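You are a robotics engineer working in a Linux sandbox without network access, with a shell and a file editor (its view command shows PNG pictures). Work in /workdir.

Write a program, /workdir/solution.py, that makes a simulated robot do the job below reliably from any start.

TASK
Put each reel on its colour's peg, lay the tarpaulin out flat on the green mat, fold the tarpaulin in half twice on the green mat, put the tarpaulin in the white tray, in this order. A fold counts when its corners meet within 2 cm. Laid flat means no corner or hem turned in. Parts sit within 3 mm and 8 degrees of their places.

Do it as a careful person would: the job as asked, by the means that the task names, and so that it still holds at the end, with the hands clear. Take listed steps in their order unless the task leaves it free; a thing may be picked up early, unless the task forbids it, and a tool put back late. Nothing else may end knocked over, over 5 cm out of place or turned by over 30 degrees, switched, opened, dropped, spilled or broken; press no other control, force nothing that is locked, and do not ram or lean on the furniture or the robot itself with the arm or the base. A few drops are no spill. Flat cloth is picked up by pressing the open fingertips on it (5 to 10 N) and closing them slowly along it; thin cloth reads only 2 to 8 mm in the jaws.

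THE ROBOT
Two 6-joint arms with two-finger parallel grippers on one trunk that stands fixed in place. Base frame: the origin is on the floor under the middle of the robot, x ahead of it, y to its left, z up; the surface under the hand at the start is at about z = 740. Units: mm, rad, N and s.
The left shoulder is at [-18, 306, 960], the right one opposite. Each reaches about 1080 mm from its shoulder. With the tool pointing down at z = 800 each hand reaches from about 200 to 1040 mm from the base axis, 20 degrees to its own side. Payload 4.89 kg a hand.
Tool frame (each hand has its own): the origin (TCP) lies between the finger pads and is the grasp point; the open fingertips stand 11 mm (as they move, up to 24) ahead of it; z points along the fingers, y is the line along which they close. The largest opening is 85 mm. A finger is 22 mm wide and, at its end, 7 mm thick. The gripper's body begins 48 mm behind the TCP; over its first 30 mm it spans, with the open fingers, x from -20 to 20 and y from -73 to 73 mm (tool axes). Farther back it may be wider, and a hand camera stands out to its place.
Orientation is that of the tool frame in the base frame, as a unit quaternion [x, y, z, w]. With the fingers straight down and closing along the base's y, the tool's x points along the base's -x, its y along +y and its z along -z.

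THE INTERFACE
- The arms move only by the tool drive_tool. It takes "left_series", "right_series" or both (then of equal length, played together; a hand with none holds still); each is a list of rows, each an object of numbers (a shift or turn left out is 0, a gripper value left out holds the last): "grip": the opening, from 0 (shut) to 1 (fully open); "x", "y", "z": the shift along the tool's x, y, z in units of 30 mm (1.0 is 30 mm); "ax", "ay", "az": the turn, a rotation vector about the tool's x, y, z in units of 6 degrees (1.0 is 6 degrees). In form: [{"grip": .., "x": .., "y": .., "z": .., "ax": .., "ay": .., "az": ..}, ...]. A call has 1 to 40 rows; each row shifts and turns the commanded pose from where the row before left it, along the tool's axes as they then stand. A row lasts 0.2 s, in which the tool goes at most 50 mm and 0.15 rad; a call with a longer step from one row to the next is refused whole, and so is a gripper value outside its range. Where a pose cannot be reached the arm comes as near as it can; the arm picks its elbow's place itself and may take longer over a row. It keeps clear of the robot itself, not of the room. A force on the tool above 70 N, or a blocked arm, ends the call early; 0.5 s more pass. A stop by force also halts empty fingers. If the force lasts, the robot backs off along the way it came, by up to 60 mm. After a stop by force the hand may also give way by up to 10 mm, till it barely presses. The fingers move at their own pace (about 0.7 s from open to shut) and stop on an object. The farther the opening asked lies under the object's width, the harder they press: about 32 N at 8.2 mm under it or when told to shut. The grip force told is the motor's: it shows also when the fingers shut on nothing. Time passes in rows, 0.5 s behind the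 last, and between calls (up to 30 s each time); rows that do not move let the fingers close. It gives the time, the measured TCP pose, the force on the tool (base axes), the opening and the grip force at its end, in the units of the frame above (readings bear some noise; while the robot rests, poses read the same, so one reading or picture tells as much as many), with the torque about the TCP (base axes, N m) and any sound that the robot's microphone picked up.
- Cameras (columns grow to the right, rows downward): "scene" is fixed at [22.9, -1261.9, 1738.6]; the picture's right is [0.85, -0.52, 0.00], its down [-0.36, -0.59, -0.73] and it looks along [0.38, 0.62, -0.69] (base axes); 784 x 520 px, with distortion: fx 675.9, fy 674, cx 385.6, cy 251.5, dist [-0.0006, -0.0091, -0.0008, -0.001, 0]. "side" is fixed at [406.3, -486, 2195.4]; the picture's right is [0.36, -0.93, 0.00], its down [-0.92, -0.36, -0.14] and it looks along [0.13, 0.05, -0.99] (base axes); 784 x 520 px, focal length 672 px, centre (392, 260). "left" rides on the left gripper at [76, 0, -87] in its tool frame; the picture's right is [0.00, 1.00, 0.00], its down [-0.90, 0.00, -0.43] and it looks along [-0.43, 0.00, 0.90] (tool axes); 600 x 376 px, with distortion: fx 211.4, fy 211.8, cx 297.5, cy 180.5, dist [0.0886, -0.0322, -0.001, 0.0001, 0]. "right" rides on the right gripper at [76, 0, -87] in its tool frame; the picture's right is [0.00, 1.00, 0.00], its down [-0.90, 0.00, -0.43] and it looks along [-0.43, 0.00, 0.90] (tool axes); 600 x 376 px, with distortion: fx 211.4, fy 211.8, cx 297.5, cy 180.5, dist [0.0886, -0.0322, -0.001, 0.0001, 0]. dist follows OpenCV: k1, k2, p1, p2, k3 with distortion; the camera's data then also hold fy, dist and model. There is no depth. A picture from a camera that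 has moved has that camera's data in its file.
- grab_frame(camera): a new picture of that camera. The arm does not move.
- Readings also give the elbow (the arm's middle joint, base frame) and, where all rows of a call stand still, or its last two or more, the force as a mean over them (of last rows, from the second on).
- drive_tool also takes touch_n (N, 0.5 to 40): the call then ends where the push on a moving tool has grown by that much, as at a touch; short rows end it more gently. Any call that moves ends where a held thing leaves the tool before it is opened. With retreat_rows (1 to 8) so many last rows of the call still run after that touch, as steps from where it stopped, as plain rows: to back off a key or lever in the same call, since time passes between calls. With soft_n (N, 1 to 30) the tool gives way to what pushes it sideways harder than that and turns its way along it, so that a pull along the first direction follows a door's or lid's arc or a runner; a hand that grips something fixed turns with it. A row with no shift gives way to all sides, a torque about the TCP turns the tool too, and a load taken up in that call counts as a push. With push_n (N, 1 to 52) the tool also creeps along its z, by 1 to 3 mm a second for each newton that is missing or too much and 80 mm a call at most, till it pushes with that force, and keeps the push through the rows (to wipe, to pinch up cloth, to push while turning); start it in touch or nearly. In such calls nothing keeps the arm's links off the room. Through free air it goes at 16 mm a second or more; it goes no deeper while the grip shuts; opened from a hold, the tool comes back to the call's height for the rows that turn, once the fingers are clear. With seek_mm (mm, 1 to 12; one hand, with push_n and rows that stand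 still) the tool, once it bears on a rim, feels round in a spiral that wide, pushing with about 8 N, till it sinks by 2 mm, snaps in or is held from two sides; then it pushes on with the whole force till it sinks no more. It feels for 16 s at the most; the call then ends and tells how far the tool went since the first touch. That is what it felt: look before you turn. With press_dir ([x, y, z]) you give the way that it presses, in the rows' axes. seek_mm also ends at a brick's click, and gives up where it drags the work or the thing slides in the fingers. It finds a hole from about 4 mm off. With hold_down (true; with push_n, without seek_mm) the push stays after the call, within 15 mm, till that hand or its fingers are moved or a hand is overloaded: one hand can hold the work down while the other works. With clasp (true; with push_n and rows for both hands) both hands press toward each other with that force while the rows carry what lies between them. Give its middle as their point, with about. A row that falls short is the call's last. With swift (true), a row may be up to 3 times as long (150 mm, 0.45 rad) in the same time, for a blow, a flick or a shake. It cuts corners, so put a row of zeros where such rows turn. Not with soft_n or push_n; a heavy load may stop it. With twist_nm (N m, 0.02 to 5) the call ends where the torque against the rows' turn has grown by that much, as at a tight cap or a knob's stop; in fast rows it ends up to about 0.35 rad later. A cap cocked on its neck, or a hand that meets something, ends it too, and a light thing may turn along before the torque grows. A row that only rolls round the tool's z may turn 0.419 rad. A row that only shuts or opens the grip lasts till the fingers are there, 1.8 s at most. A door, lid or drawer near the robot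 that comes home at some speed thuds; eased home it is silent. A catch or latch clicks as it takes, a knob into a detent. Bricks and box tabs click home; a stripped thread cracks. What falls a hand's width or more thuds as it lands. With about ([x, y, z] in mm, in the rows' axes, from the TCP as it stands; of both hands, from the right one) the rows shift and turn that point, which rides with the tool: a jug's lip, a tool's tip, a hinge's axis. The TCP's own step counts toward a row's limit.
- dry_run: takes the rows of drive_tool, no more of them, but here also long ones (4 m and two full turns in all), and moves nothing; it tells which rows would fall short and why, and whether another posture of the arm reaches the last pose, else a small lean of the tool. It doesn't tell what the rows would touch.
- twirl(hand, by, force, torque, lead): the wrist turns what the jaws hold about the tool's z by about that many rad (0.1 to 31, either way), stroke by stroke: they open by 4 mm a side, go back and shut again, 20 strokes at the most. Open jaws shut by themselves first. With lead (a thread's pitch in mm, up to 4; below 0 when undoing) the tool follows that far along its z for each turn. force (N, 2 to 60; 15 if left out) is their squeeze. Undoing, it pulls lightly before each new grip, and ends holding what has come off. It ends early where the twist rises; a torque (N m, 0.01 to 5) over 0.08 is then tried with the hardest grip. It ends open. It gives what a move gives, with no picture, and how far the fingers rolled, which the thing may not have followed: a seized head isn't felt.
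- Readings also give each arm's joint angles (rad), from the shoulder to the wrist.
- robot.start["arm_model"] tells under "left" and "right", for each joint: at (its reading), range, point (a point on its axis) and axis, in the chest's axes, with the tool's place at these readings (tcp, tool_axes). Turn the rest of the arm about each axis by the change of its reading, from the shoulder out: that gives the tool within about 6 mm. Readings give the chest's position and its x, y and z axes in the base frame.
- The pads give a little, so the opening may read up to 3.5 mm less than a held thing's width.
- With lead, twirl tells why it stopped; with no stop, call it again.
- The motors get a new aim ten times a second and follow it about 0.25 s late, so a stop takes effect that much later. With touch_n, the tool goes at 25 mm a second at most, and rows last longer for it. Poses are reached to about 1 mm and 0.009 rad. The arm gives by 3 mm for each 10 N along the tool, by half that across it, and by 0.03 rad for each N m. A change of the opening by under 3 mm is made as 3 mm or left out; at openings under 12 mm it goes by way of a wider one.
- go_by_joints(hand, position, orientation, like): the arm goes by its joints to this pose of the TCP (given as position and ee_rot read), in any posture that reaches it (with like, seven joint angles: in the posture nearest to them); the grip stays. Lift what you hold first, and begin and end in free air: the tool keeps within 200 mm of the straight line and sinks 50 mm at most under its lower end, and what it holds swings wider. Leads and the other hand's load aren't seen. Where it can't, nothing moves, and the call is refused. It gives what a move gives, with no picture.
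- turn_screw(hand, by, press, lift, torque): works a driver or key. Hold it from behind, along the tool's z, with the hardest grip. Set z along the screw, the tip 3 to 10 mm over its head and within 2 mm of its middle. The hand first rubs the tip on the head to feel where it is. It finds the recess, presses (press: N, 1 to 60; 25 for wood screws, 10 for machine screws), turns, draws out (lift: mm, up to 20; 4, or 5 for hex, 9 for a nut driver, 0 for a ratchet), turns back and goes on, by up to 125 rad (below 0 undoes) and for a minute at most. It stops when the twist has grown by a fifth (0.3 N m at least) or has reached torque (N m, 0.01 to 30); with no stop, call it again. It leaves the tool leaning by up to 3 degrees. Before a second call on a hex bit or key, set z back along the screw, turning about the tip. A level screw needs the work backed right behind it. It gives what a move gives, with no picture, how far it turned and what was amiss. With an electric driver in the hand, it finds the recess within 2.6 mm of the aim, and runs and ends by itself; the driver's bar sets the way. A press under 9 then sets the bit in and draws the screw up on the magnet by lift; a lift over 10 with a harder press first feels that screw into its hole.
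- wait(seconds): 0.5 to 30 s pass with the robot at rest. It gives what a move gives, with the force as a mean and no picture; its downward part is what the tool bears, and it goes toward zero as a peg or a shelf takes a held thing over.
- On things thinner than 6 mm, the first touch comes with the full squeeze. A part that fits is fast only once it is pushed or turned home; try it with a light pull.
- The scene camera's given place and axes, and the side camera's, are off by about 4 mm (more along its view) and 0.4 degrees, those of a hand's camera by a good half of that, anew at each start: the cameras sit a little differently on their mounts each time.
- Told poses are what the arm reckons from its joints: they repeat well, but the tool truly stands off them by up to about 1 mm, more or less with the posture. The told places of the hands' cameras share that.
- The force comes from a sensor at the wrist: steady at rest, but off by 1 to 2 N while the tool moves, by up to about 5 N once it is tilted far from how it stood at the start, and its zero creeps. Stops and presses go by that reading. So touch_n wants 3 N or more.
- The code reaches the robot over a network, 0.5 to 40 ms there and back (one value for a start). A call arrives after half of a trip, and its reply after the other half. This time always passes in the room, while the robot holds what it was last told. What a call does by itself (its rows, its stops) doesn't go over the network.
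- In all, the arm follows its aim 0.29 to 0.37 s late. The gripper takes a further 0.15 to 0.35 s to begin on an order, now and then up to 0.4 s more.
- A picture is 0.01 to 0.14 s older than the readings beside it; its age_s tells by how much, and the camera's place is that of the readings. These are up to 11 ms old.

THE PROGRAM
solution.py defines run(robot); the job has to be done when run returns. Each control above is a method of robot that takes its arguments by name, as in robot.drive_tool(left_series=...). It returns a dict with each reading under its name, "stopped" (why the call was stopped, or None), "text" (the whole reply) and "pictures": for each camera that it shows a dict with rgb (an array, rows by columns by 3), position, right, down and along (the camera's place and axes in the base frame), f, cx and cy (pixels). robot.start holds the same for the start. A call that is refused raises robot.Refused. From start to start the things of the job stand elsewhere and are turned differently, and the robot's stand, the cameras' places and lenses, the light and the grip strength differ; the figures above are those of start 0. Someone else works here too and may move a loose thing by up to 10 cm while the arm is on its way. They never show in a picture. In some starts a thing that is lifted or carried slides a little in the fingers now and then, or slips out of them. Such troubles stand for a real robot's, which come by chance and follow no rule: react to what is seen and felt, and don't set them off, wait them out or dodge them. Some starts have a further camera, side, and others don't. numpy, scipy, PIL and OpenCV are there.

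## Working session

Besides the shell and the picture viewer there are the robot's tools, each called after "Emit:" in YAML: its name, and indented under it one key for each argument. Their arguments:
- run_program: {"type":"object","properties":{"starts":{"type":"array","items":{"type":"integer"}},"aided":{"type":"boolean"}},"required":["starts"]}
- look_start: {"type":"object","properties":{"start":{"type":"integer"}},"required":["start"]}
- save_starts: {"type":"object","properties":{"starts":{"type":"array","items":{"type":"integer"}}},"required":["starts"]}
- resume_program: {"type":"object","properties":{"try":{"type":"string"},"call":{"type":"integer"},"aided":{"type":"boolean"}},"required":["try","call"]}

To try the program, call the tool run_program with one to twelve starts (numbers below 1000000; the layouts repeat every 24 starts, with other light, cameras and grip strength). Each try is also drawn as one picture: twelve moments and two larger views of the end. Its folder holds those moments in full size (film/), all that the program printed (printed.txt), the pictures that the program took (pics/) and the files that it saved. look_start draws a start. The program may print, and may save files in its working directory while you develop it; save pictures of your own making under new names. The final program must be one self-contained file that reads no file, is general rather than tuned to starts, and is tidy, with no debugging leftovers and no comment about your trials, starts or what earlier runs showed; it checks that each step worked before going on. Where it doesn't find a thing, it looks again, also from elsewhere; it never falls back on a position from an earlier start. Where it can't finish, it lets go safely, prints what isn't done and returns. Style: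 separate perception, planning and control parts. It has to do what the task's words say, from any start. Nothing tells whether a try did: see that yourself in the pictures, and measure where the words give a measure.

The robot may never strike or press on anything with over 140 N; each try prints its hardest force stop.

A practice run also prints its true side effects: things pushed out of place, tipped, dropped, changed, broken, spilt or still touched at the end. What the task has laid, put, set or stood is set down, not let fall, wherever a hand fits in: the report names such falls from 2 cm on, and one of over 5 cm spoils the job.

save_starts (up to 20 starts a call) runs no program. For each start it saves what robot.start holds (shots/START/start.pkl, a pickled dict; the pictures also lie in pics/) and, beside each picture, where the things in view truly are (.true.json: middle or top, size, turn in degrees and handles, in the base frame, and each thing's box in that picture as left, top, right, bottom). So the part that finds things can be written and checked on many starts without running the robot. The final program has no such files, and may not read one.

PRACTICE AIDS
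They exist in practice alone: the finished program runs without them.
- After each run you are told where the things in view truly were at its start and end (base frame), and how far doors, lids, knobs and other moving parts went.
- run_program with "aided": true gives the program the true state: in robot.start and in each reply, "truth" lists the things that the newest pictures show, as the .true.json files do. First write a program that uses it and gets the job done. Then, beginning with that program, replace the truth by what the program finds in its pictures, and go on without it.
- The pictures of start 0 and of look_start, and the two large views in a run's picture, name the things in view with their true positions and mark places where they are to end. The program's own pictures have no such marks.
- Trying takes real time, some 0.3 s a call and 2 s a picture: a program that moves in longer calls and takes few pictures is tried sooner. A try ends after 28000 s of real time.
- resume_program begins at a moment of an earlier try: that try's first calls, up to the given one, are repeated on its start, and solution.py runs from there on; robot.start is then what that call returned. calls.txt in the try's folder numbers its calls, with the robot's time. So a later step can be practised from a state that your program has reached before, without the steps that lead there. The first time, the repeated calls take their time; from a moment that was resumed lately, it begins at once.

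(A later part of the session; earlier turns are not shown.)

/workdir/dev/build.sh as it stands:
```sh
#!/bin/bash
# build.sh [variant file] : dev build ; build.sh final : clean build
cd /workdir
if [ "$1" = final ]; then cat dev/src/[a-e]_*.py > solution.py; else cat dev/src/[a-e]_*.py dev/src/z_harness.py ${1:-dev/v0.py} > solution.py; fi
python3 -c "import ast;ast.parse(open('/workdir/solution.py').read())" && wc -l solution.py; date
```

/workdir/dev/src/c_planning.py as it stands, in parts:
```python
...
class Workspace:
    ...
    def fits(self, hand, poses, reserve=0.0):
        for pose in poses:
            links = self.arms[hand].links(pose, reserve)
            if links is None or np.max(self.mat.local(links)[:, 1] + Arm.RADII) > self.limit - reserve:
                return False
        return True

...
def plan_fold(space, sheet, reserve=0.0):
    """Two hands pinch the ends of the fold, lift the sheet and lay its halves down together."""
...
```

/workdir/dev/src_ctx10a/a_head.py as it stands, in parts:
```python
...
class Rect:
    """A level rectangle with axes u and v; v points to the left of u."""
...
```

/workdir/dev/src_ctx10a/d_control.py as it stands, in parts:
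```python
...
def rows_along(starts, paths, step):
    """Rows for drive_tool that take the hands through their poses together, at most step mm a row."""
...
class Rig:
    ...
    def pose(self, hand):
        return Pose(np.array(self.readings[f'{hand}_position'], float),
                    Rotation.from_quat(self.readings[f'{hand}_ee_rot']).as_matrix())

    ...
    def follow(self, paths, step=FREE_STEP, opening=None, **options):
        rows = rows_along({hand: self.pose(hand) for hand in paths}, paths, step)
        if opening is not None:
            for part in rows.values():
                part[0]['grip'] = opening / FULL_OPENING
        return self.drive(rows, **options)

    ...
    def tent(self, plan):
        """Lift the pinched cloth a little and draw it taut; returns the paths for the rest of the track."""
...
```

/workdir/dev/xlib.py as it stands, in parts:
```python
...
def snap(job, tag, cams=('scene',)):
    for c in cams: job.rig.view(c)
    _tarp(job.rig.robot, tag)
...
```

```bash
cd /workdir && cat dev/src/c_planning*
```

```text
# ======================================================================
# Planning
# ======================================================================

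REEL_OPENING = 50.0
REEL_GRIP = 21.0
REEL_RELEASE = 38.0
REEL_CARRY_Z = PEG_TOP_Z + 10 + REEL_HEIGHT / 2
TIPPING_LEAN = 1.13
SLIDE_OPENING = 42.0
SLIDE_INSET = 34.0
FOLD_OPENING = 42.0
FOLD_INSET = 12.0
FOLD_SKEW = 0.3
TENT_HEIGHT = 50.0
LAY_LEAN = 0.5
LAY_HEIGHT = 7.0
OVERHANG = 25.0
HEM_INSET = 20.0
SCOOP_LEAN = 0.7
SCOOP_DEPTH = 40.0
SCOOP_GAP = 5.0
HEM_LEAN = 0.2
HEM_HEIGHT = 12.0
PEAK = 2.0
HITCH = 130.0
DRAG_LEAN = 0.45
# The way of a drawn corner: along the bay's u and v from its middle, and above the table.
DRAG_MARKS = ((-100, 215, 25), (-50, 135, 50), (-25, 80, 50), (5, 20, 30), (64, -62, 20))

ReelPlan = namedtuple('ReelPlan', 'hand yaw pick_axes place_axes')
RescuePlan = namedtuple('RescuePlan', 'hand pick lean opening place yaw')
SlidePlan = namedtuple('SlidePlan', 'paths result')
PinchPlan = namedtuple('PinchPlan', 'spots axes direction track result')
Station = namedtuple('Station', 'point angle lean opening', defaults=[0.0])
Grip = namedtuple('Grip', 'aside slant camera_side')
HemPlan = namedtuple('HemPlan', 'grips grasp stations')


class Arm:
    """The inverse kinematics of one arm, elbow up, as spheres that cover its links."""

    UPPER_ARM, FOREARM, WRIST_OFFSET, WRIST, TOOL = 425.0, 392.0, 134.0, 100.0, 242.0
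    STRETCH = 803.0
    SHOULDER_ROOM = 166.0
    ROLL = 2.85
    RADII = np.array([65, 65, 50, 48, 62, 60, 60, 45, 38, 38, 28])

    def __init__(self, hand, start):
        self.base = np.array(start['arm_model'][hand]['point'][0]) + start['chest position']
        self.side = 1 if hand == 'left' else -1

    def facing(self, pose):
        """The bearing of the arm's plane."""
        wrist = pose.p - self.TOOL * pose.R[:, 2] - self.base
        return bearing(wrist) + self.side * math.asin(min(1.0, self.WRIST_OFFSET / math.hypot(*wrist[:2])))

    def links(self, pose, reserve=0.0):
        """Centres of the spheres, or None where the arm cannot take the pose."""
        x, y, z = pose.R.T
        ahead = heading(self.facing(pose))
        outward = self.side * left_of(ahead)
        wrist_axis = unit((z @ ahead) * UP - z[2] * ahead)
        wrist = pose.p - self.TOOL * z
        bend = wrist - self.WRIST * wrist_axis
        end = bend + self.WRIST_OFFSET * outward
        span = length(end - self.base)
        if (apart(end, self.base) < self.SHOULDER_ROOM - 0.1 * (end[2] - self.base[2]) or span > self.STRETCH - reserve
                or x @ wrist_axis > -math.cos(self.ROLL)):
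            return None
        slope = math.atan2(end[2] - self.base[2], (end - self.base) @ ahead) + math.acos(
            (span ** 2 + self.UPPER_ARM ** 2 - self.FOREARM ** 2) / (2 * span * self.UPPER_ARM))
        elbow = self.base + self.UPPER_ARM * (math.cos(slope) * ahead + math.sin(slope) * UP)
        return np.array([elbow - 138 * outward, elbow, (2 * elbow + end) / 3, (elbow + 2 * end) / 3, end, bend, wrist,
                         pose.p - 150 * z, pose.p - 75 * z + 35 * y, pose.p - 75 * z - 35 * y,
                         pose.p + pose.R @ CAMERA_IN_TOOL])


class Workspace:
    """Where the arms may be: in reach, clear of each other, and short of whatever is behind the tarpaulin."""

    def __init__(self, start, mat, tarp):
        self.arms = {hand: Arm(hand, start) for hand in HANDS}
        self.mat = mat
        self.limit = mat.local(tarp)[1] + 100

    def hands_near(self, point):
        return sorted(HANDS, key=lambda hand: apart(self.arms[hand].base, point))

    def fits(self, hand, poses, reserve=0.0):
        for pose in poses:
            links = self.arms[hand].links(pose, reserve)
            if links is None or np.max(self.mat.local(links)[:, 1] + Arm.RADII) > self.limit - reserve:
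                return False
        return True

    def gap(self, poses):
        """The room between the two arms at {hand: pose}."""
        left, right = (self.arms[hand].links(poses[hand], -13) for hand in HANDS)
        if left is None or right is None:
            return math.inf
        return np.min(np.linalg.norm(left[:, None] - right, axis=-1) - Arm.RADII[:, None] - Arm.RADII)

    def routes(self, starts, goals):
        """Straight ways between poses, {hand: poses}, on which no wrist rolls through its stop."""
        ends = {}
        for hand, goal in goals.items():
            ends[hand] = []
            for pose in (starts[hand], goal):
                yaw, lean = yaw_and_lean(pose.R)
                facing = self.arms[hand].facing(pose)
                ends[hand].append(np.array([*pose.p, facing + wrap(yaw - facing), *lean]))
        parts = max(math.ceil(max(length(b[:3] - a[:3]) / 120, length(b[3:] - a[3:]) / 0.42, 1))
                    for a, b in ends.values())
        return {hand: [Pose(x[:3], pointing(x[3], x[4:])) for x in np.linspace(a, b, parts + 1)[1:]]
                for hand, (a, b) in ends.items()}

    def parking(self, hand, now, other, other_poses):
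        """A drawn-in pose, as near to the present one as leaves the other arm room."""
        base = self.arms[hand].base
        options = []
        for swing in np.arange(-0.9, 1.0, 0.15):
            angle = bearing(now.p - base) + swing
            pose = Pose(at_height(base + 410 * heading(angle), TABLE_Z + 300), pointing(angle))
            if abs(angle) < 1.2 and self.fits(hand, [pose]):
                room = min(self.gap({hand: pose, other: theirs}) for theirs in other_poses)
                options.append((min(room, 130) - 20 * abs(swing), pose))
        return max(options, key=lambda option: option[0])[1] if options else now

    def look_pose(self, hand, point, height, yaw, ahead=0.0):
        """A pose with the camera at this height over point, leaning out as far as the reach demands."""
        outward = heading(bearing(point - self.arms[hand].base))
        for lean in np.arange(0, 0.62, 0.05):
            axes = pointing(yaw, lean * outward)
            pose = Pose(point - axes @ (CAMERA_IN_TOOL + [-ahead, 0, height]), axes)
            if self.fits(hand, [pose], reserve=5):
                return pose
        return None


def cheapest(options):
    """The plan of the cheapest (cost, plan), or None if there is none."""
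    return min(options, key=lambda option: option[0], default=(0, None))[1]


def reel_pose(centre, axes):
    """The pose in which the pads hold the upper part of an upright reel with this centre."""
    return Pose(centre + 3 * UP - 13 * axes[:, 2], axes)


def camera_over(point, pose):
    """The pose shifted level so that its camera is over point."""
    return Pose(at_height(point - pose.R @ CAMERA_IN_TOOL, pose.p[2]), pose.R)


def plan_reel(space, hands, reel, peg, others, tray):
    """The hand and the tool's axes for taking the reel and for setting it on its peg."""
    def usable(hand, place, axes):
        high = reel_pose(at_height(place, REEL_CARRY_Z), axes)
        low = reel_pose(at_height(place, MAT_Z + REEL_HEIGHT / 2), axes)
        return space.fits(hand, [low, high, camera_over(place, high)], reserve=5)

    def finger_room(yaw):
        fingers = [reel + side * (REEL_OPENING / 2 + 6) * left_of(heading(yaw)) for side in (-1, 1)]
        return min([apart(finger, other) - REEL_RADIUS for finger in fingers for other in others]
                   + [-tray.outline.margin(finger) for finger in fingers] + [40])

    to_reel = math.copysign(1, tray.outline.v @ (reel - peg))
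    along_row = [tray.outline.angle + side * math.pi / 2 + slant
                 for slant in (0, 0.3, -0.3, 0.6, -0.6) for side in (to_reel, -to_reel)]
    for lean, hand in itertools.product((0.0, 0.17, 0.34), hands):
        def axes(yaw, lean=lean):
            return pointing(yaw, lean * heading(yaw))
        place = next((yaw for yaw in along_row if usable(hand, peg, axes(yaw))), None)
        if place is None:
            continue
        picks = [place + change for change in np.linspace(-math.pi, math.pi, 25)]
        picks = [yaw for yaw in picks if finger_room(yaw) > 14 and usable(hand, reel, axes(yaw))]
        if picks:
            pick = max(picks, key=lambda yaw, place=place: finger_room(yaw) - 4 * abs(yaw - place))
            return ReelPlan(hand, pick, axes(pick), axes(place))
    return None


def rescue_pose(centre, yaw, lean=0.0):
    """The pose in which the pads reach a little past the reel's middle; a lean leaves the camera uppermost."""
    axes = pointing(yaw, -lean * heading(yaw))
    return Pose(centre - 16 * axes[:, 2] + 4 * lean * UP, axes)


def plan_rescue(space, hands, reel, upright, columns, tray, tried):
    """How to take a fallen or far reel from among the columns, each (place, radius), and where to put it down.

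    The poses that were tried in vain come last.
    """
    in_tray = tray.outline.margin(reel.centre) > 0

    def past_walls(point):
        """How far point lies past the middle of the tray's outer wall and, for a reel inside, of its divider."""
        divider = [tray.outline.local(point)[0] + PEGS_TO_TRAY - PEGS_TO_DIVIDER] if in_tray else []
        return np.array([tray.outline.margin(point) - WALL / 2] + divider)

    def finger_room(centre, yaw, opening):
        fingers = [Rect(centre + side * (opening / 2 + 4) * left_of(heading(yaw)), yaw, (22, 8)) for side in (-1, 1)]
        rooms = [length(np.maximum(abs(finger.local(place)) - finger.size / 2, 0)) - radius
                 for finger in fingers for place, radius in columns]
        for finger in fingers:
            on_wall = abs(past_walls(reel.centre)) < 8
            sides = np.sign(np.where(on_wall, past_walls(finger.centre), past_walls(reel.centre)))
            rooms += [np.min(past_walls(corner) * sides) - WALL / 2 for corner in finger.corners()]
        return min(rooms + [8])

    z = (TRAY_FLOOR_Z if in_tray else MAT_Z) + REEL_RADIUS
    yaws = reel.angle + np.linspace(0, 2 * math.pi, 24 if upright else 4, endpoint=False)
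    picks = []
    for yaw, shift, opening in itertools.product(yaws, np.linspace(-1, 1, 7) * (7 if upright else 9), (44.0, 35.0)):
        centre = at_height(reel.centre + shift * heading(yaw), z)
        room = finger_room(centre, yaw, opening)
        repeats = sum(apart(pose.p, centre) < 5 and abs(pose.R[:, 1] @ heading(yaw)) < 0.4 for pose in tried)
        if room > -5:
            picks.append((room - 0.2 * abs(shift) + 0.05 * opening - 4 * repeats, centre, yaw, opening))
    picks.sort(key=lambda option: -option[0])
    for lean, (_, centre, yaw, opening), hand in itertools.product((0, 0.3, -0.3, 0.6, 0.9), picks, hands):
        pick = rescue_pose(centre, yaw, lean)
        if space.fits(hand, [pick, raised(pick, 60)], reserve=5):
            leans = [lean] if upright or lean else [0, TIPPING_LEAN]
            place = _free_place(space, hand, leans, [place for place, _ in columns])
            if place:
                return RescuePlan(hand, pick, lean, opening, *place)
    return None


def _free_place(space, hand, leans, others):
    """The place on the mat and the yaw that give the leaning hand most room."""
    options = []
    for a, b, yaw in itertools.product(range(-120, 41, 40), range(-120, 81, 40), np.radians(range(0, 360, 45))):
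        place = space.mat.at(a, b, MAT_Z + REEL_RADIUS)
        body = [place + distance * heading(yaw) for distance in (0, 50, 100)]
        room = min(apart(point, other) for point in body for other in others)
        options.append((min(room, 110, 2 * space.mat.grown(30).margin(body[-1])) - 0.05 * math.hypot(a, b), place, yaw))
    for _, place, yaw in sorted(options, key=lambda option: -option[0]):
        poses = [raised(rescue_pose(place, yaw, lean), height) for height in (60, 0) for lean in leans]
        if space.fits(hand, poses, reserve=15):
            if np.min((space.arms[hand].links(poses[-1])[:, 2] - Arm.RADII)[:7]) > PEG_TOP_Z + 10:
                return place, yaw
    return None


def trailing(now, spot, legs):
    """The rectangles that a sheet passes as it trails behind the drawn spot.

    Each leg is (slant, distance): the spot moves at that slant to the line from the sheet's middle.
    """
    hitch = length(spot) + (0.27 * length(now.size)) ** 2 / length(spot)
    slants, steps = np.repeat(np.reshape(legs, (-1, 2)) * [1, 1 / 3], 3, axis=0).T
    swings = steps * np.sin(slants) / hitch
    angles = now.angle + np.cumsum(swings)
    moves = steps * np.exp(1j * (angles - swings / 2 + bearing(spot) + slants))
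    centres = complex(*now.at(*spot)[:2]) + np.cumsum(moves) - complex(*spot) * np.exp(1j * angles)
    return [Rect((centre.real, centre.imag), angle, now.size) for centre, angle in zip(centres, angles)]


def _press_paths(space, hand, points, angles):
    """The ways (cost, poses) in which a hand can press on the cloth all along these points."""
    paths = []
    for lean, quarter in itertools.product((0, 0.2, -0.2, 0.4, -0.4), range(4)):
        yaws = np.array(angles) + quarter * math.pi / 2
        poses = [raised(tips_at(at_height(point, MAT_Z + 2), pointing(yaw, lean * heading(yaw)), SLIDE_OPENING),
                        11 * abs(lean)) for point, yaw in zip(points, yaws)]
        if space.fits(hand, poses + [raised(poses[0], 62)], reserve=5):
            paths.append((abs(lean) + 0.01 * abs(wrap(yaws[0] - space.arms[hand].facing(poses[0]))), poses))
    return sorted(paths, key=lambda path: path[0])


def plan_pull(space, now, goal):
    """One hand presses near the sheet's rim and draws it toward goal; cloth that is pushed or twisted rucks up."""
    start = space.mat.local(now.corners())
    low = np.minimum(start.min(0), -space.mat.size / 2 - (45, 15))
    high = np.maximum(start.max(0), space.mat.size / 2 + (150, 60))

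    def misfit(legs, spot, goal):
        corners = np.array([stage.corners() for stage in trailing(now, spot, legs)[2::3]])
        local = space.mat.local(corners)
        beyond = np.maximum(local - high, low - local).clip(0)
        strain = np.sqrt(legs[1::2] + 1) * (0.1 + 0.25 * legs[::2] ** 2)
        return np.concatenate([(corners[-1] - goal.corners()).ravel() / 2, beyond.ravel(), strain])

    options = []
    for shares, flip in itertools.product(itertools.product((-1, 0, 1), repeat=2), (-math.pi, 0, math.pi)):
        turned = Rect(goal.centre, goal.angle + flip, now.size)
        if any(shares) and abs(turned.angle - now.angle) < 2.2:
            spot = (now.size / 2 - SLIDE_INSET) * shares
            fit = least_squares(misfit, [0, 5] * 3, bounds=([-1.35, 0] * 3, [1.35, 400] * 3), x_scale=[1, 200] * 3,
                                args=(spot, turned), max_nfev=20)
            options.append((fit.cost, spot, [now] + trailing(now, spot, fit.x)))
    plans = []
    for cost, spot, stages in sorted(options, key=lambda option: option[0])[:8]:
        for hand in HANDS:
            paths = _press_paths(space, hand, [stage.at(*spot) for stage in stages], [stage.angle for stage in stages])
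            plans += [(cost + 100 * lean, SlidePlan({hand: poses}, stages[-1])) for lean, poses in paths[:1]]
< truncated lines 301-322 >
... * 2)
                                                        for hand, line in zip(HANDS, order)))]
        for _, *paths in sorted(pairs, key=lambda pair: pair[0]):
            if all(space.gap(dict(zip(HANDS, poses))) > 15 for poses in zip(*paths)):
                return SlidePlan(dict(zip(HANDS, paths)), Rect(sheet.rect.centre, sheet.rect.angle, size))
    return None


def track_poses(spot, axes, direction, track):
    """Poses of shut fingers along a track of (advance, height, lean), the fingertips trailing."""
    return [tips_at(spot + advance * direction + height * UP, tilt(-lean * direction) @ axes)
            for advance, height, lean in track]


def fold_line(sheet):
    """The two places to pinch, so that the corners meet when the sheet hangs from them, and half its length."""
    corners = sheet.corners
    first, second = (corners[0] + corners[3]) / 2, (corners[1] + corners[2]) / 2
    middle, across = (first + second) / 2, (corners[3] - corners[0] + corners[2] - corners[1]) / 2
    along = -left_of(unit(across))
    along = unit(along + FOLD_SKEW * (unit(second - first) - along))
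    reach, aside = Rect(middle, bearing(along), (0, 0)).local(sheet.outline).T
    spots = []
    for end, inward in ((first, 1), (second, -1)):
        hem = reach[(abs(aside) < 25) & (abs(reach - (end - middle) @ along) < 30)]
        edge = np.median(hem) if len(hem) else (end - middle) @ along
        spots.append(at_height(middle + along * (edge + inward * FOLD_INSET), MAT_Z + 1))
    return spots, length(across) / 2


def lower_layer_shift(sheet, direction):
    """Which way the lower half of a skewed sheet will stick out, once it is folded and laid down along direction."""
    corners = sheet.corners
    across = corners[3] - corners[0] + corners[2] - corners[1]
    crease = unit(corners[1] - corners[0] + corners[2] - corners[3])
    return crease * (across @ crease) * math.copysign(0.5, across @ direction)


def hang_and_lay(hang, end):
    """The track that lifts a sheet till it hangs, and draws it flat with a shallow touchdown."""
    landing = [(0, hang + 16, 0), (18, hang + 2, 0), (62, hang - 16, 0), (98, hang - 40, 0),
               (58 + hang, LAY_HEIGHT, LAY_LEAN)]
    start = end - landing[-1][0]
    return [(0, TENT_HEIGHT, 0), (0, hang + 20, 0)] + [(start + way, height, lean) for way, height, lean in landing]


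def plan_fold(space, sheet, reserve=0.0):
    """Two hands pinch the ends of the fold, lift the sheet and lay its halves down together."""
    spots, half = fold_line(sheet)
    along = unit(spots[1] - spots[0])
    middle = (spots[0] + spots[1]) / 2
    weak = space.arms[space.hands_near(middle)[1]]
    directions = sorted((left_of(along), -left_of(along)), key=lambda way: way @ (middle - weak.base))
    left_first = apart(spots[0], weak.base) < apart(spots[1], weak.base)
    spots = dict(zip(HANDS, spots if left_first == (weak.side > 0) else spots[::-1]))
    plans = []
    for direction, share in itertools.product(directions, (0.65, 0.8, 0.9, 1.0, 1.1)):
        track = hang_and_lay(half - FOLD_OPENING / 2, share * half - FOLD_OPENING / 2)
        result = Rect(middle + (share - 0.5) * half * direction, bearing(direction),
                      (half, apart(*spots.values()) + 2 * FOLD_INSET))
        if space.mat.margin(result.corners()) < reserve / 2:
            continue
        options = {hand: _fold_holds(space, hand, spot, unit(middle - spot), direction, track, reserve)
                   for hand, spot in spots.items()}
        for left, right in sorted(itertools.product(*options.values()), key=lambda pair: pair[0][0] + pair[1][0]):
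            if all(space.gap(dict(zip(HANDS, poses))) > 12 + reserve / 2 for poses in zip(left[2], right[2])):
                axes = dict(zip(HANDS, (left[1], right[1])))
                plans.append((left[0] + right[0] + 0.01 * share, PinchPlan(spots, axes, direction, track, result)))
                break
    return cheapest(plans)


def _fold_holds(space, hand, spot, inward, direction, track, reserve):
    """The ways (cost, axes, poses) in which one hand can follow the track, leaning along the fold."""
    holds = []
    for flip, lean in itertools.product((0, 1), np.arange(-0.3, 0.51, 0.05)):
        axes = pointing(bearing(inward) + flip * math.pi, lean * inward)
        poses = track_poses(spot, axes, direction, [track[2], (0, 0, 0), track[1], track[-1]])
        if space.fits(hand, poses, reserve):
            holds.append((lean ** 2 + 0.01 * flip, axes, poses))
    return holds


def place_for_fold(space, now):
    """The place, well inside the mat and toward the farther arm, at which both hands can fold the sheet."""
    weak = space.arms[space.hands_near(space.mat.centre)[1]].base
    places = []
    for quarter, a, b in itertools.product(range(-2, 2), range(-60, 61, 6), range(-96, 97, 12)):
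        rotation = wrap(space.mat.angle + quarter * math.pi / 2 - now.angle)
        place = Rect(space.mat.at(a, b), now.angle + rotation, now.size)
        margin = space.mat.margin(place.corners())
        if margin > 9 and abs(rotation) < 2.2:
            places.append((0.5 * max(apart(place.centre, weak), 850) + 0.2 * apart(place.centre, now.centre)
                           - min(margin, 18) + 60 * abs(rotation) + 5 * rotation, place))
    places = [place for _, place in sorted(places, key=lambda option: option[0])]
    return next((place for reserve in (12, 4) for place in places[:6] + places[6::7]
                 if plan_fold(space, Sheet(place, place.corners(), place.corners()), reserve)), None)


def plan_shift(space, stages, lead):
    """One hand presses on a folded sheet, lead mm from its middle along u, and moves it through the rectangles."""
    steps = stages[:1]
    for now, goal in zip(stages, stages[1:]):
        count = math.ceil(max(abs(goal.angle - now.angle) / 0.3, apart(now.centre, goal.centre) / 60, 1))
        steps += [Rect(now.centre + share * (goal.centre - now.centre), now.angle + share * (goal.angle - now.angle),
                       now.size) for share in np.linspace(0, 1, count + 1)[1:]]
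    points, angles = [step.at(lead, 0) for step in steps], [step.angle for step in steps]
    return cheapest([(cost + 0.001 * apart(points[0], space.arms[hand].base), SlidePlan({hand: poses}, steps[-1]))
                     for hand in HANDS for cost, poses in _press_paths(space, hand, points, angles)[:1]])


def near_hem(sheet):
    """The frame that has its origin in the middle of the sheet's first hem, with u pointing into the sheet."""
    right, left = sheet.corners[[0, 3]]
    return Rect((right + left) / 2, bearing(-left_of(left - right)), (0, apart(right, left)))


def over_the_edge(sheet, edge, side, overhangs):
    """Where the sheet lies when its near corners, right and left, jut out so far over the table's edge at side."""
    hem = near_hem(sheet)
    angle = edge.angle + (overhangs[1] - overhangs[0]) / hem.size[1]
    placed = Rect(edge.at(-np.mean(overhangs), side), angle, hem.size)
    return Rect(placed.at(*hem.local(sheet.rect.centre)), sheet.rect.angle + wrap(angle - hem.angle), sheet.rect.size)


def hem_pose(grip, station):
    """A hand's pose at a station, whose point lies on the line through the lower fingertips, at the hem's middle."""
    way = heading(station.angle)
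    inward = -grip.camera_side * left_of(way)
    axes = tilt(station.lean * way) @ pointing(bearing(inward), grip.slant * inward)
    jaws = math.cos(station.lean) * way + math.sin(station.lean) * UP
    return tips_at(station.point + grip.aside * left_of(way) + station.opening / 2 * jaws, axes, station.opening)


def hem_paths(grips, stations):
    return {hand: [hem_pose(grip, station) for station in stations] for hand, grip in grips.items()}


def scoop(grasp):
    """Stations that bring the open lower fingers under the jutting hem and lift it, up to the station grasp."""
    return [Station(grasp.point + way * heading(grasp.angle) + height * UP, grasp.angle, grasp.lean, FULL_OPENING)
            for way, height in ((-45, 60), (-42, -SCOOP_DEPTH), (-2, -SCOOP_DEPTH), (-1, -14), (0, -4))]


def closing(grasp):
    """Stations that shut the jaws after the scoop, while the lower fingertips keep nearly still."""
    return [Station(grasp.point - 4 * share * UP, grasp.angle, grasp.lean, share * FULL_OPENING)
            for share in np.linspace(1, 0, 11)]


def hem_plans(space, asides, grasp, stations):
    """The ways in which the hands, {hand: place along the hem}, can scoop it up and carry it; upright ones first."""
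    stations_all = scoop(grasp) + stations
    usable = []
    for hand, aside in asides.items():
        camera_sides = (np.sign(aside),) if len(asides) == 2 else (1, -1)
        grips = (Grip(aside, *way) for way in itertools.product(np.arange(-0.5, 0.66, 0.05), camera_sides))
        usable.append([grip for grip in grips if space.fits(hand, (hem_pose(grip, at) for at in stations_all))])
    for choice in sorted(itertools.product(*usable), key=lambda choice: sum(grip.slant ** 2 for grip in choice)):
        grips = dict(zip(asides, choice))
        if len(grips) == 1 or all(space.gap(dict(zip(grips, poses))) > 12
                                  for poses in zip(*hem_paths(grips, stations_all).values())):
            yield HemPlan(grips, grasp, stations)


def both_corners(sheet):
    aside = near_hem(sheet).size[1] / 2 - HEM_INSET
    return {'left': aside, 'right': -aside}


def flap(sheet, grasp):
    """How far the hem will stand out beyond the fingertips, once it is folded over."""
    return (grasp.point - near_hem(sheet).centre) @ heading(grasp.angle) + SCOOP_GAP


def plan_landing(sheet, side):
    """Where the near hem is to fall in the second fold.

    A skewed sheet cannot meet exactly at both sides, so it is made to meet at side, where the loose corners are.
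    """
    hem, near, far = near_hem(sheet), sheet.corners[[0, 3]], sheet.corners[[1, 2]]
    axis = bearing((far - near).sum(0))
    skew = wrap(axis - bearing(-left_of(near[1] - near[0] + far[1] - far[0])))
    corner = Rect(far[(side + 1) // 2], 2 * (axis - FOLD_SKEW * skew) - hem.angle, hem.size)
    return Rect(corner.at(0, -side * hem.size[1] / 2), corner.angle, hem.size)


def fold_over(start, end, peak):
    """Stations that take a hem from start up to the height peak, which sets the crease, and down to end."""
    shape = [(0.04, 25, start.lean), (0.21, peak - 20, start.lean / 3), (0.29, peak, 0),
             (0.45, peak - 8, end.lean / 3), (0.69, peak - 40, end.lean / 1.5)]
    return [start] + [Station(at_height(start.point + share * (end.point - start.point), MAT_Z + height),
                              start.angle + share * wrap(end.angle - start.angle), lean)
                      for share, height, lean in shape] + [end]


def second_fold_plans(space, sheet, grasp, side):
    """The ways to fold the near hem onto the far one.

    Where an arm is too short for that, the sheet is first drawn to the mat's near edge and the hands lean forward.
    """
    landing = plan_landing(sheet, side)
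    half = apart(landing.centre, near_hem(sheet).centre) / 2
    room = space.mat.local(landing.centre)[0] - half + space.mat.size[0] / 2
    for back, lean in [(0, -HEM_LEAN)] + [(room, lean) for lean in np.arange(-HEM_LEAN, 0.5, 0.1)]:
        shift = -back * heading(grasp.angle)
        start = grasp._replace(point=grasp.point + shift + 0.1 * back * UP)
        end = Station(landing.at(-flap(sheet, grasp), 0, MAT_Z + HEM_HEIGHT) + shift, landing.angle, lean)
        yield from hem_plans(space, both_corners(sheet), grasp, fold_over(start, end, half - flap(sheet, grasp) + PEAK))


def corrected(plan, ahead, aside):
    """The plan of a fold whose hem is to fall so much farther ahead and to the left."""
    end, peak = plan.stations[-1], max(station.point[2] for station in plan.stations) - MAT_Z
    end = end._replace(point=Rect(end.point, end.angle, (0, 0)).at(ahead, aside, end.point[2]))
    return plan._replace(stations=fold_over(plan.stations[0], end, peak + 0.6 * ahead))


def laid_in_the_bay(start, sheet, bay):
    """Stations that lift a sheet by its hem, carry it over the bay and draw it flat on the bay's floor."""
    askew = wrap(bearing(sheet.rect.centre - near_hem(sheet).centre) - start.angle)
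    depths, sides = Rect(start.point, start.angle + askew, (0, 0)).local(sheet.corners).T
    hang = depths.max()
    clear = TRAY_RIM_Z + hang + 25
    lift = [Station(at_height(start.point + ahead * heading(start.angle), z), start.angle, start.lean)
            for ahead, z in ((5, TABLE_Z + 30), (60, TABLE_Z + hang), (90, clear))]
    landing = ((65, clear - TRAY_FLOOR_Z), (65, hang + 5), (37, hang - 12), (-5, hang - 50), (-35, HEM_HEIGHT + 3))
    return lift + [Station(bay.at(ahead, -(sides.min() + sides.max()) / 2, TRAY_FLOOR_Z + height), bay.angle - askew,
                           start.lean) for ahead, height in landing]


def drawn_into_the_bay(start, aside, sheet, bay):
    """Stations that draw a sheet by one corner over the mat and the tray's rim, so that it trails and stays flat."""
    angle, corner = start.angle, start.point + aside * left_of(heading(start.angle))
    diagonal = bearing(sheet.rect.centre - corner) - angle
    marks = [corner + 40 * (UP / 2 - left_of(heading(angle)))] + [bay.at(a, b, TABLE_Z + z) for a, b, z in DRAG_MARKS]
    stations = []
    for mark in marks:
        for place in np.linspace(corner, mark, 5)[1:]:
            angle -= (place - corner) @ left_of(heading(angle + diagonal)) / HITCH
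            corner = place
            stations.append(Station(corner - aside * left_of(heading(angle)), angle, DRAG_LEAN))
    return stations


def both_reach(space, bay):
    """Whether both hands can hold a hem over the far end of the bay."""
    station = Station(bay.at(65, 0, TRAY_RIM_Z + 100), bay.angle, SCOOP_LEAN)
    return any(hem_plans(space, {'left': 70.0, 'right': -70.0}, station, []))


def stow_plans(space, sheet, grasp, bay):
    """The ways to get the folded sheet into the bay; hanging from one hand, it would curl up."""
    asides = both_corners(sheet)
    yield from hem_plans(space, asides, grasp, laid_in_the_bay(grasp, sheet, bay))
    for hand in space.hands_near(bay.centre):
        yield from hem_plans(space, {hand: asides['right']}, grasp,
                             drawn_into_the_bay(grasp, asides['right'], sheet, bay))


def plan_half_turn(space, now):
    """One hand turns the folded sheet end for end, at the nearest place where it stays on the mat."""
    room = np.maximum(space.mat.size - length(now.size), 0) / 2
    centre = space.mat.at(*np.clip(space.mat.local(now.centre), -room, room))
    plans = (plan_shift(space, [now, Rect(centre, now.angle, now.size), Rect(centre, now.angle + half, now.size)], 0.0)
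             for half in (math.pi, -math.pi))
    return next(filter(None, plans), None)
```

```bash
cd /workdir && cat dev/src/a_head.py; sed -n 100,150p runs/046_start960/log.txt | cut -c1-330
```

```text
"""Put the reels on their pegs, then lay out, fold and stow the tarpaulin.

Lengths are in mm, angles in rad, and places in the robot's base frame.
"""
import copy
import itertools
import math
import re
from collections import namedtuple

import cv2
import numpy as np
from scipy.ndimage import gaussian_filter1d
from scipy.optimize import least_squares
from scipy.spatial.transform import Rotation

# The things of the job.
TABLE_Z = 740.0
MAT_Z = TABLE_Z + 2
MAT_SIZE = (330.0, 410.0)
TRAY_FLOOR_Z = TABLE_Z + 5
TRAY_RIM_Z = TABLE_Z + 36
TRAY_SIZE = (330.0, 210.0)
BAY_SIZE = (240.0, 198.0)
PEG_TOP_Z = TABLE_Z + 39
PEGS_TO_TRAY = 125.0
PEGS_TO_BAY = 163.0
PEGS_TO_DIVIDER = 39.0
WALL = 4.0
PEG_RADIUS = 5.0
DISC_RADIUS = 17.9
REEL_RADIUS = 14.5
REEL_HEIGHT = 26.0
TARP_SIZE = (270.0, 360.0)
COLOURS = ('black', 'green', 'yellow', 'red')

# The robot.
HANDS = ('left', 'right')
FULL_OPENING = 85.0
CAMERA_IN_TOOL = np.array([76.0, 0.0, -87.0])


class Failed(Exception):
    """A step did not work."""


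# ======================================================================
# Geometry
# ======================================================================

UP = np.array([0.0, 0.0, 1.0])
Pose = namedtuple('Pose', 'p R')


def length(vector):
    return math.sqrt(vector @ vector)


def unit(vector):
    return vector / length(vector)


def heading(angle):
    return np.array([math.cos(angle), math.sin(angle), 0.0])


def bearing(vector):
    return math.atan2(vector[1], vector[0])


def left_of(vector):
    return np.array([-vector[1], vector[0], 0.0])


def wrap(angle):
    return (angle + math.pi) % (2 * math.pi) - math.pi


def at_height(point, z):
    return np.array([point[0], point[1], z])


def apart(first, second):
    """Distance between two points, seen from above."""
    return math.hypot(first[0] - second[0], first[1] - second[1])


def turn(rotation_vector):
    return cv2.Rodrigues(np.asarray(rotation_vector, float))[0]


def tilt(lean):
    """The rotation that tips downward fingers toward the level vector lean, by its length."""
    return turn(-left_of(lean))


def pointing(yaw, lean=(0.0, 0.0)):
    """Tool axes with the fingers down and the camera behind them, seen along yaw."""
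    ahead = heading(yaw)
    return tilt(lean) @ np.column_stack([-ahead, left_of(ahead), -UP])


def yaw_and_lean(axes):
    """The inverse of pointing()."""
    lean = heading(bearing(axes[:, 2])) * math.acos(min(1.0, -axes[2, 2]))
    return bearing(-tilt(-lean) @ axes[:, 0]), lean


def finger_length(opening):
    """How far the fingertips stand ahead of the TCP at this opening."""
    return math.sqrt(57.5 ** 2 - (opening / 2 - 5.6) ** 2) - 33


def tips_at(point, axes, opening=0.0):
    """The pose that has the middle between the fingertips at point."""
    return Pose(point - axes[:, 2] * finger_length(opening), axes)


def raised(pose, height):
    return Pose(pose.p + height * UP, pose.R)


class Rect:
    """A level rectangle with axes u and v; v points to the left of u."""

    def __init__(self, centre, angle, size):
        self.centre = at_height(centre, 0.0)
        self.angle = angle
        self.size = np.array(size, float)
        self.u = heading(angle)
        self.v = left_of(self.u)

    @classmethod
    def around(cls, points):
        centre, size, degrees = cv2.minAreaRect(np.float32(points[:, :2]))
        return cls(centre, math.radians(degrees), size)

    def at(self, a, b, z=0.0):
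        return self.centre + a * self.u + b * self.v + z * UP

    def local(self, points):
        return (points - self.centre) @ np.column_stack([self.u, self.v])

    def corners(self):
        return np.array([self.at(*(self.size / 2 * signs))
                         for signs in ((-1, -1), (1, -1), (1, 1), (-1, 1))])

    def margin(self, points):
        """How far inside the rectangle the outermost of the points lies."""
        return float(np.min(self.size / 2 - np.abs(self.local(points))))

    def grown(self, margin):
        return Rect(self.centre, self.angle, self.size + 2 * margin)

    def facing(self, direction):
        """The same rectangle, with u along the side that is nearest to direction."""
        quarters = round(wrap(bearing(direction) - self.angle) / (math.pi / 2))
        size = self.size[::-1] if quarters % 2 else self.size
        return Rect(self.centre, self.angle + quarters * math.pi / 2, size)


  #85 t148.4 r255 3 rows {} ('r', [453.2, -452.7, 823.9], [0.3, -0.9, 0.2], 42.5) 
  #86 t151.5 r258 12 rows {} ('r', [630.1, -421.5, 1051.2], [-0.2, -0.1, -0.7], 85.2) 
  #87 grab right
SHEET 0 [[ 626.1 -424.8] -44.5 [272.6 364.8]] exp [[ 628.6 -420.9] -45.0 [270. 360.]] [[404, -460], [596, -653], [848, -391], [657, -196]]
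TARP f0 [[599, -649, 743], [845, -389, 743], [658, -199, 744], [409, -459, 743]] top 746.0 open 1.0 {} MAX 0
  #88 t155.4 r264 15 rows {} ('l', [522.5, -325.4, 830.4], [-0.1, 1.3, -0.4], 41.9) ('r', [711.2, -505.3, 827.7], [0.3, -0.9, 0.7], 42.5) 
  #89 t156.7 r267 3 rows {} ('l', [524.5, -325.0, 772.8], [-0.1, 0.9, 0.4], 41.9) ('r', [709.8, -506.8, 770.9], [0.6, 0.2, 1.0], 42.5) 
  #90 t158.1 r272 4 rows {'push_n': 7.0} ('l', [526.7, -327.5, 768.0], [-1.0, 2.5, 6.5], 41.9) ('r', [710.3, -506.9, 765.9], [-1.5, -0.2, 8.6], 42.8) 
PRESS 42.0 7.0 {'l': (array([-1. ,  2.5,  6.5]), array([297., -54., -14.]), np.float64(5.0), 2), 'r': (array([-1.5, -0.2,  8.6]), array([-51.,  91., -10.]), np.float64(1.6), -1)}
  #91 t162.6 r292 9 rows {'push_n': 7.0} ('l', [526.9, -327.3, 769.6], [0.9, 1.5, 6.6], 1.9) ('r', [710.2, -506.6, 767.9], [0.9, -0.1, 6.3], 2.5) 
PINCH True {'left': (array([ 529.1, -330.1]), -44, array([ 3., -2.]), 1.9, array([ 3.9, -3.1,  3.8])), 'right': (array([ 709.8, -506.6]), -44, array([0., 0.]), 2.5, array([ 0.6, -0. ,  0.6]))} dir -134.3 [-76.2 143.1]
  #92 t163.8 r297 3 rows {} ('l', [526.7, -327.5, 811.0], [0.0, 1.2, -0.6], 1.9) ('r', [710.3, -506.7, 813.5], [-0.2, 0.2, 0.1], 2.5) 
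  #93 t164.7 r301 1 rows {} ('l', [526.0, -327.1, 811.2], [-0.2, 1.2, -1.0], 1.9) ('r', [710.6, -508.0, 813.4], [-0.3, 0.4, -0.1], 2.5) 
  #94 t165.5 r304 1 rows {} ('l', [525.7, -325.9, 811.4], [0.7, 0.4, -0.7], 1.9) ('r', [711.6, -507.4, 813.5], [-0.8, 0.3, 0.0], 2.5) 
  #95 t166.3 r307 1 rows {} ('l', [524.8, -325.8, 810.9], [1.7, -0.8, -0.8], 1.9) ('r', [712.1, -508.6, 813.2], [-1.9, 1.3, -0.3], 2.5) 
  #96 t167.2 r310 1 rows {} ('l', [523.7, -324.4, 810.9], [3.6, -2.7, -0.9], 1.9) ('r', [712.5, -509.0, 812.8], [-3.2, 2.7, -0.1], 2.5) 
TAUT 4.0 [ 3.6 -2.7 -0.9] [-3.2  2.7 -0.1]
  #97 grab left
  #98 grab right
TENT 0 seen [[5.5, 1.5], [3.0, -17.7]] true [[-17.9, 149.0, 1.0], [-13.9, -139.5, 1.0], [254.0, -147.4, 2.0], [248.7, 145.4, 1.0]] span 255.5 open [1.9, 2.5]
  #99 t170.6 r324 13 rows {} ('l', [577.1, -271.6, 943.3], [2.3, -1.6, -0.2], 1.9) ('r', [765.8, -454.4, 945.5], [-3.3, 1.8, 0.3], 2.5) 
  #100 t174.2 r340 18 rows {} ('l', [447.7, -401.9, 809.0], [3.1, -1.4, -1.2], 1.9) ('r', [633.2, -590.1, 804.6], [-3.4, 2.3, 0.3], 2.5) 
  #101 t180.7 r369 28 rows {} ('l', [524.1, -323.9, 810.8], [3.5, -2.9, 0.4], 1.9) ('r', [712.6, -509.5, 813.2], [-4.3, 4.2, 1.9], 2.5) 
  #102 t181.9 r374 3 rows {} ('l', [524.3, -323.9, 777.9], [4.0, -2.2, 0.7], 1.9) ('r', [712.7, -509.3, 778.6], [-3.6, 3.1, 0.9], 2.5) 
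  #103 t184.4 r383 1 rows {} ('l', [524.7, -324.2, 778.5], [0.2, 1.4, -0.4], 41.9) ('r', [712.3, -508.5, 778.6], [-0.7, -0.8, 0.4], 42.5) 
  #104 t185.4 r388 2 rows {} ('l', [523.0, -322.9, 822.8], [0.4, 1.3, -0.4], 41.9) ('r', [713.0, -510.5, 826.1], [0.7, -0.4, -0.8], 42.5) 
  #105 t189.1 r392 15 rows {} ('l', [277.0, 71.9, 1040.3], [-0.2, 0.3, -0.4], 85.2) 
  #106 t191.5 r394 9 rows {} ('r', [627.0, -423.6, 1056.8], [0.2, -0.8, -0.4], 85.2) 
  #107 grab right
SHEET 0 [[ 623.2 -428. ] -36.9 [272.5 117.8]] exp [[ 626.1 -424.8] -44.5 [272.6 364.8]] [[486, -385], [689, -565], [776, -455], [542, -307]]
TARP f0 [[723, -530, 744], [727, -510, 744], [536, -363, 745], [520, -353, 743]] top 772.0 open 0.35 {'01': [-4, -20, 0], '23': [16, -10, 2]} MAX 20.4
SLIDE {'right': (array([ 556.4, -346.6]), array([ 571.4, -329.9]))} [[ 626.8 -419.3] -44.5 [272.5 117.8]]
  #108 t194.7 r399 9 rows {} ('r', [556.9, -346.1, 827.7], [-0.4, -0.8, 0.8], 42.5) 
  #109 t196.0 r403 3 rows {} ('r', [557.2, -347.3, 771.8], [0.3, -1.3, 1.1], 42.5) 
  #110 t197.4 r409 4 rows {'push_n': 5.0} ('r', [557.1, -347.4, 769.6], [0.6, -0.9, 2.4], 42.5) 
  #111 t198.9 r414 4 rows {'push_n': 5.0} ('r', [557.1, -347.4, 769.2], [0.8, -0.8, 3.9], 42.5) 
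PRESS 42.0 5.0 {'r': (array([ 0.8, -0.8,  3.9]), array([ 55., 172., -21.]), np.float64(4.9), -4)}
  #112 t201.3 r426 9 rows {'push_n': 5.0} ('r', [571.5, -330.1, 769.0], [-2.2, -2.4, 4.8], 42.8) 
  #113 t202.6 r429 3 rows {} ('r', [570.7, -330.0, 824.8], [0.2, 0.0, -0.5], 42.5) 
  #114 t205.0 r432 9 rows {} ('r', [626.9, -418.6, 1054.6], [-0.1, -0.1, -0.3], 84.9) 
  #115 grab right
SHEET 0 [[ 628.4 -417.9] -43.1 [272.2 115.8]] exp [[ 626.8 -419.3] -44.5 [272.5 117.8]] [[498, -359], [680, -562], [775, -460], [560, -291]]
TARP f0 [[717, -530, 744], [722, -510, 744], [551, -341, 744], [535, -331, 743]] top 766.0 open 0.35 {'01': [-5, -20, 0], '23': [16, -10, 1]} MAX 20.6
SLIDE {'right': (array([ 644.7, -400.4]), array([ 658.4, -399.6]))} [[ 641.5 -416.6] -44.9 [272.2 115.8]]
  #116 t207.6 r437 6 rows {} ('r', [644.3, -401.7, 828.3], [0.2, -0.8, 1.3], 41.9) 
  #117 t208.8 r440 3 rows {} ('r', [644.5, -400.6, 771.8], [0.3, -0.5, 0.3], 41.9) 
  #118 t210.3 r444 4 rows {'push_n': 5.0} ('r', [644.6, -400.7, 767.8], [-0.8, -0.2, 6.1], 42.5) 
PRESS 42.0 5.0 {'r': (array([-0.8, -0.2,  6.1]), array([62., 65., 10.]), np.float64(3.5), -2)}
  #119 t212.7 r453 9 rows {'push_n': 5.0} ('r', [657.8, -399.3, 767.8], [-1.0, -0.8, 5.4], 42.5) 
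  #120 t214.0 r456 3 rows {} ('r', [658.3, -399.4, 824.6], [0.5, -0.2, -0.1], 41.9) 
  #121 t215.8 r458 6 rows {} ('r', [641.8, -417.6, 1053.6], [0.5, -0.6, 0.2], 85.2) 
```

```bash
cd /workdir && sed -n 95,108p runs/046_start960/calls.txt | cut -c1-300; cat dev/xb.sh; cat dev/x10.py; cat dev/xlib.py; sed -n 298,325p dev/src/c_planning.py
```

```text
95 166.3 s drive_tool
96 167.2 s drive_tool
97 167.2 s grab_frame
98 167.3 s grab_frame
99 170.6 s drive_tool
100 174.2 s drive_tool
101 180.7 s drive_tool
102 181.9 s drive_tool
103 184.4 s drive_tool
104 185.4 s drive_tool
105 189.1 s drive_tool
106 191.5 s drive_tool
107 191.6 s grab_frame
108 194.7 s drive_tool
#!/bin/bash
cd /workdir; cat dev/xlib.py $1 > dev/_x.py; dev/build.sh dev/_x.py; ls runs | tail -1
PARENT = '040'
DEFAULTS = {'FLIP': False, 'OVER': 25., 'ASIDE': 0., 'TURN': 0}
PARAMS = {}
def _kt(rig, r, paths, step):
    if step == LAY_STEP: rig.view('scene'); rig.view('right'); _tarp(rig.robot, 'carry')
_after(Rig, 'keeps_to', _kt)
def experiment(job):
    job.folds_done = 2
    job.measure(Rect((684.3, 153.6), math.radians(3.4), (131, 183)))
    bay = job.tray.bay.facing(job.space.mat.u)
    plan = job.carry_by_hem(np.full(2, OVER), lambda grasp: hem_plans(job.space, {'left': ASIDE}, grasp, into_the_bay(grasp, job.sheet, bay, FLIP)))
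    job.rig.let_slip(plan.grips, 16)
    job.measure(Rect(bay.centre, bay.angle, job.sheet.rect.size))

# ---- resume helpers
import re as _re, os as _os, json as _json
def _nums(s): return [float(x) for x in _re.findall(r'-?\d+\.?\d*(?:e-?\d+)?', s)]
def run(robot):
    n = int(_os.path.basename(_os.getcwd())[:3]); k = int(_os.getcwd().split('start')[1])
    P = dict(DEFAULTS); P.update(PARAMS.get(n, {})); globals()['P'] = P
    log('LAYOUT', k % 24, PARAMS.get(n, {}), _time.strftime('%H:%M:%S'))
    R = _Robot(robot)
    job = Job(R)
    start = _pk.load(open(f'/workdir/shots/{k % 24}/start.pkl', 'rb'))
    for l in open(f'/workdir/runs/{PARENT}_start{k}/log.txt'):
        if l.startswith('CALIB') and 'None' not in l: job.rig.mounts[l.split()[1]] = np.array(_nums(l[:l.index('{')]))
        if l.startswith('SURVEY'):
            x = _nums(l); mat = Rect(x[:2], math.radians(x[2]), MAT_SIZE)
            job.space = job.rig.space = Workspace(start, mat, mat.at(0, x[5] - 100))
            job.tray = Tray(Rect(x[11:13], math.radians(x[13]), TRAY_SIZE), Rect(x[6:8], math.radians(x[8]), BAY_SIZE))
        if l.startswith('SHEET 1') and job.sheet is None:
            x = _nums(l); c = np.array([[x[11 + 2 * i], x[12 + 2 * i], 0] for i in range(4)])
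            job.sheet = Sheet(Rect(x[1:3], math.radians(x[3]), x[4:6]), c, c)
    job.hands = job.space.hands_near(job.space.mat.centre)
    job.folds_done = 1; job.open_side = job.sheet and -job.sheet.rect.u; job.lower_shift = 10 * job.space.mat.u; globals().update(P)
    try: experiment(job)
    except Exception: log('CRASH', _tb.format_exc()); _print('CRASH')
    log('END', _time.strftime('%H:%M:%S'), R.clock)
def snap(job, tag, cams=('scene',)):
    for c in cams: job.rig.view(c)
    _tarp(job.rig.robot, tag)
def true_corners(job):
    return np.array([at_height(c, 0) for c in job.rig.robot.thing('tarpaulin')['own_corners']], float)
        for hand in HANDS:
            paths = _press_paths(space, hand, [stage.at(*spot) for stage in stages], [stage.angle for stage in stages])
            plans += [(cost + 100 * lean, SlidePlan({hand: poses}, stages[-1])) for lean, poses in paths[:1]]
    return cheapest(plans)


def slack(corners, size):
    """How much each side falls short of its length, as [axis][side]."""
    return np.array([[size[0] - apart(corners[0], corners[1]), size[0] - apart(corners[3], corners[2])],
                     [size[1] - apart(corners[0], corners[3]), size[1] - apart(corners[1], corners[2])]])


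def plan_stretch(space, sheet, size, axis):
    """Two hands press near opposite hems and draw the slack out of the sheet, along the side that has most."""
    first, second = slack(sheet.corners, size)[axis].clip(0.1)
    ends = sheet.corners[[[0, 3], [1, 2]] if axis == 0 else [[0, 1], [3, 2]]]
    for share in np.clip(1.5 * (second - first) / (second + first), -1, 1) * np.array([1, 0.6, 0.3, 0]):
        weight = 0.5 + share * (0.5 - SLIDE_INSET / size[1 - axis])
        hems = [at_height((1 - weight) * one + weight * other, 0) for one, other in ends]
        outward = unit(hems[1] - hems[0])
        travel = max(0.0, size[axis] - apart(*hems)) / 2 + 3
        lines = [[hem + side * outward * distance for distance in (-SLIDE_INSET + 6, -SLIDE_INSET + 6 + travel)]
                 for hem, side in zip(hems, (-1, 1))]
        pairs = [(left[0] + right[0], left[1], right[1]) for order in (lines, lines[::-1])
                 for left, right in itertools.product(*(_press_paths(space, hand, line, [sheet.rect.angle] * 2)
                                                        for hand, line in zip(HANDS, order)))]
        for _, *paths in sorted(pairs, key=lambda pair: pair[0]):
            if all(space.gap(dict(zip(HANDS, poses))) > 15 for poses in zip(*paths)):
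```

```bash
cd /workdir && cat > dev/x12.py <<'EOF'
PARENT = '046'
DEFAULTS = {}
PARAMS = {}
def experiment(job):
    rig = job.rig
    c = np.array([[404, -460, 0], [596, -653, 0], [848, -391, 0], [657, -196, 0]], float)
    job.sheet = Sheet(Rect((626.1, -424.8), math.radians(-44.5), (272.6, 364.8)), c, c)
    plan = plan_fold(job.space, job.sheet)
    log('PLAN', plan.direction, plan.track, plan.spots)
    paths = rig.tent(plan)
    rows = rows_along({h: rig.pose(h) for h in paths}, paths, 50)
    log(rig.robot.dry_run(left_series=rows['left'], right_series=rows['right'])['text'])
    log(rig.robot.dry_run(left_series=rows['left'])['text'])
    log(rig.robot.dry_run(right_series=rows['right'])['text'])
    for h in HANDS: log(h, [job.space.fits(h, [p]) for p in paths[h]])
    log('gap', [round(job.space.gap(dict(zip(HANDS, ps)))) for ps in zip(*paths.values())])
    rig.follow({h: p[:3] for h, p in paths.items()}, LAY_STEP)
    log(rig.readings['text'])
    rig.follow({h: p[3:] for h, p in paths.items()}, LAY_STEP)
    log(rig.readings['text'])
    log({h: p[-1].p for h, p in paths.items()})
    snap(job, 'end', ('scene', 'side') if 'side' in rig.robot.start['pictures'] else ('scene',))
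EOF
bash dev/xb.sh dev/x12.py; grep -n "drive_tool" runs/046_start960/calls.txt | sed -n 1,3p
```

```text
1996 solution.py
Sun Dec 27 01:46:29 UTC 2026
046_start984
1:1 3.1 s drive_tool
2:2 5.2 s drive_tool
4:4 10.9 s drive_tool
```

Emit:
resume_program:
  try: "046_start960"
  call: 91
  aided: true

```text
start 960: the program ran to its end; ended at 175 s after 11 calls; force stops 0; side effects: tarp is still touched; picture: runs/047_start960/film.png
truly, at the start (base frame, mm): red strap reel middle [610.0, -623.0, 755.0], turned -151.0 degrees; yellow strap reel middle [541.0, -532.0, 755.0], turned -167.0 degrees; green strap reel middle [606.0, -323.0, 755.0], turned -153.0 degrees; black strap reel middle [485.0, -445.0, 755.0], turned 73.0 degrees; tarpaulin middle [882.0, -227.0, 741.0], its own corners [[1109.0, -261.0, 745.0], [856.0, -9.0, 743.0], [664.0, -189.0, 745.0], [917.0, -445.0, 741.0]], 100% lying open; green mat top [636.0, -438.0, 742.0], turned -135.0 degrees; white tray top [430.0, -706.0, 745.0], turned -135.0 degrees; white tray middle [403.0, -679.0, 758.0], turned -135.0 degrees; spare servo middle [232.0, -733.0, 750.0], turned -127.0 degrees; bearing packet middle [308.0, -810.0, 749.0], turned -141.0 degrees
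truly, at the end (base frame, mm): red strap reel middle [367.0, -539.0, 758.0], turned -151.0 degrees; yellow strap reel middle [332.0, -574.0, 758.0], turned -168.0 degrees; green strap reel middle [298.0, -608.0, 758.0], turned -153.0 degrees; black strap reel middle [264.0, -643.0, 758.0], turned 72.0 degrees; tarpaulin middle [660.0, -388.0, 745.0], its own corners [[697.0, -553.0, 743.0], [701.0, -538.0, 743.0], [507.0, -358.0, 743.0], [508.0, -362.0, 745.0]], 50% lying open; green mat top [636.0, -438.0, 742.0], turned -135.0 degrees; white tray top [430.0, -706.0, 745.0], turned -135.0 degrees
truly, parts that move: spares box left front ear turns from 90 (shut) to 0 (open) degrees: -0 at the start, -0 to -0 on the way, -0 at the end; spares box left side turns from 90 (shut) to 0 (open) degrees: -0 at the start, -0 to -0 on the way, -0 at the end; spares box left back ear turns from 90 (shut) to 0 (open) degrees: 0 at the start, 0 to 0 on the way, 0 at the end; spares box inner wall turns from 90 (shut) to 0 (open) degrees: -0 at the start, -0 to -0 on the way, -0 at the end; spares box wall top turns from 90 (shut) to 0 (open) degrees: -0 at the start, -0 to -0 on the way, -0 at the end; spares box front wall turns from 90 (shut) to 0 (open) degrees: -0 at the start, -0 to -0 on the way, -0 at the end; spares box left lid wing turns from 90 (shut) to 0 (open) degrees: 0 at the start, 0 to 0 on the way, 0 at the end
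```

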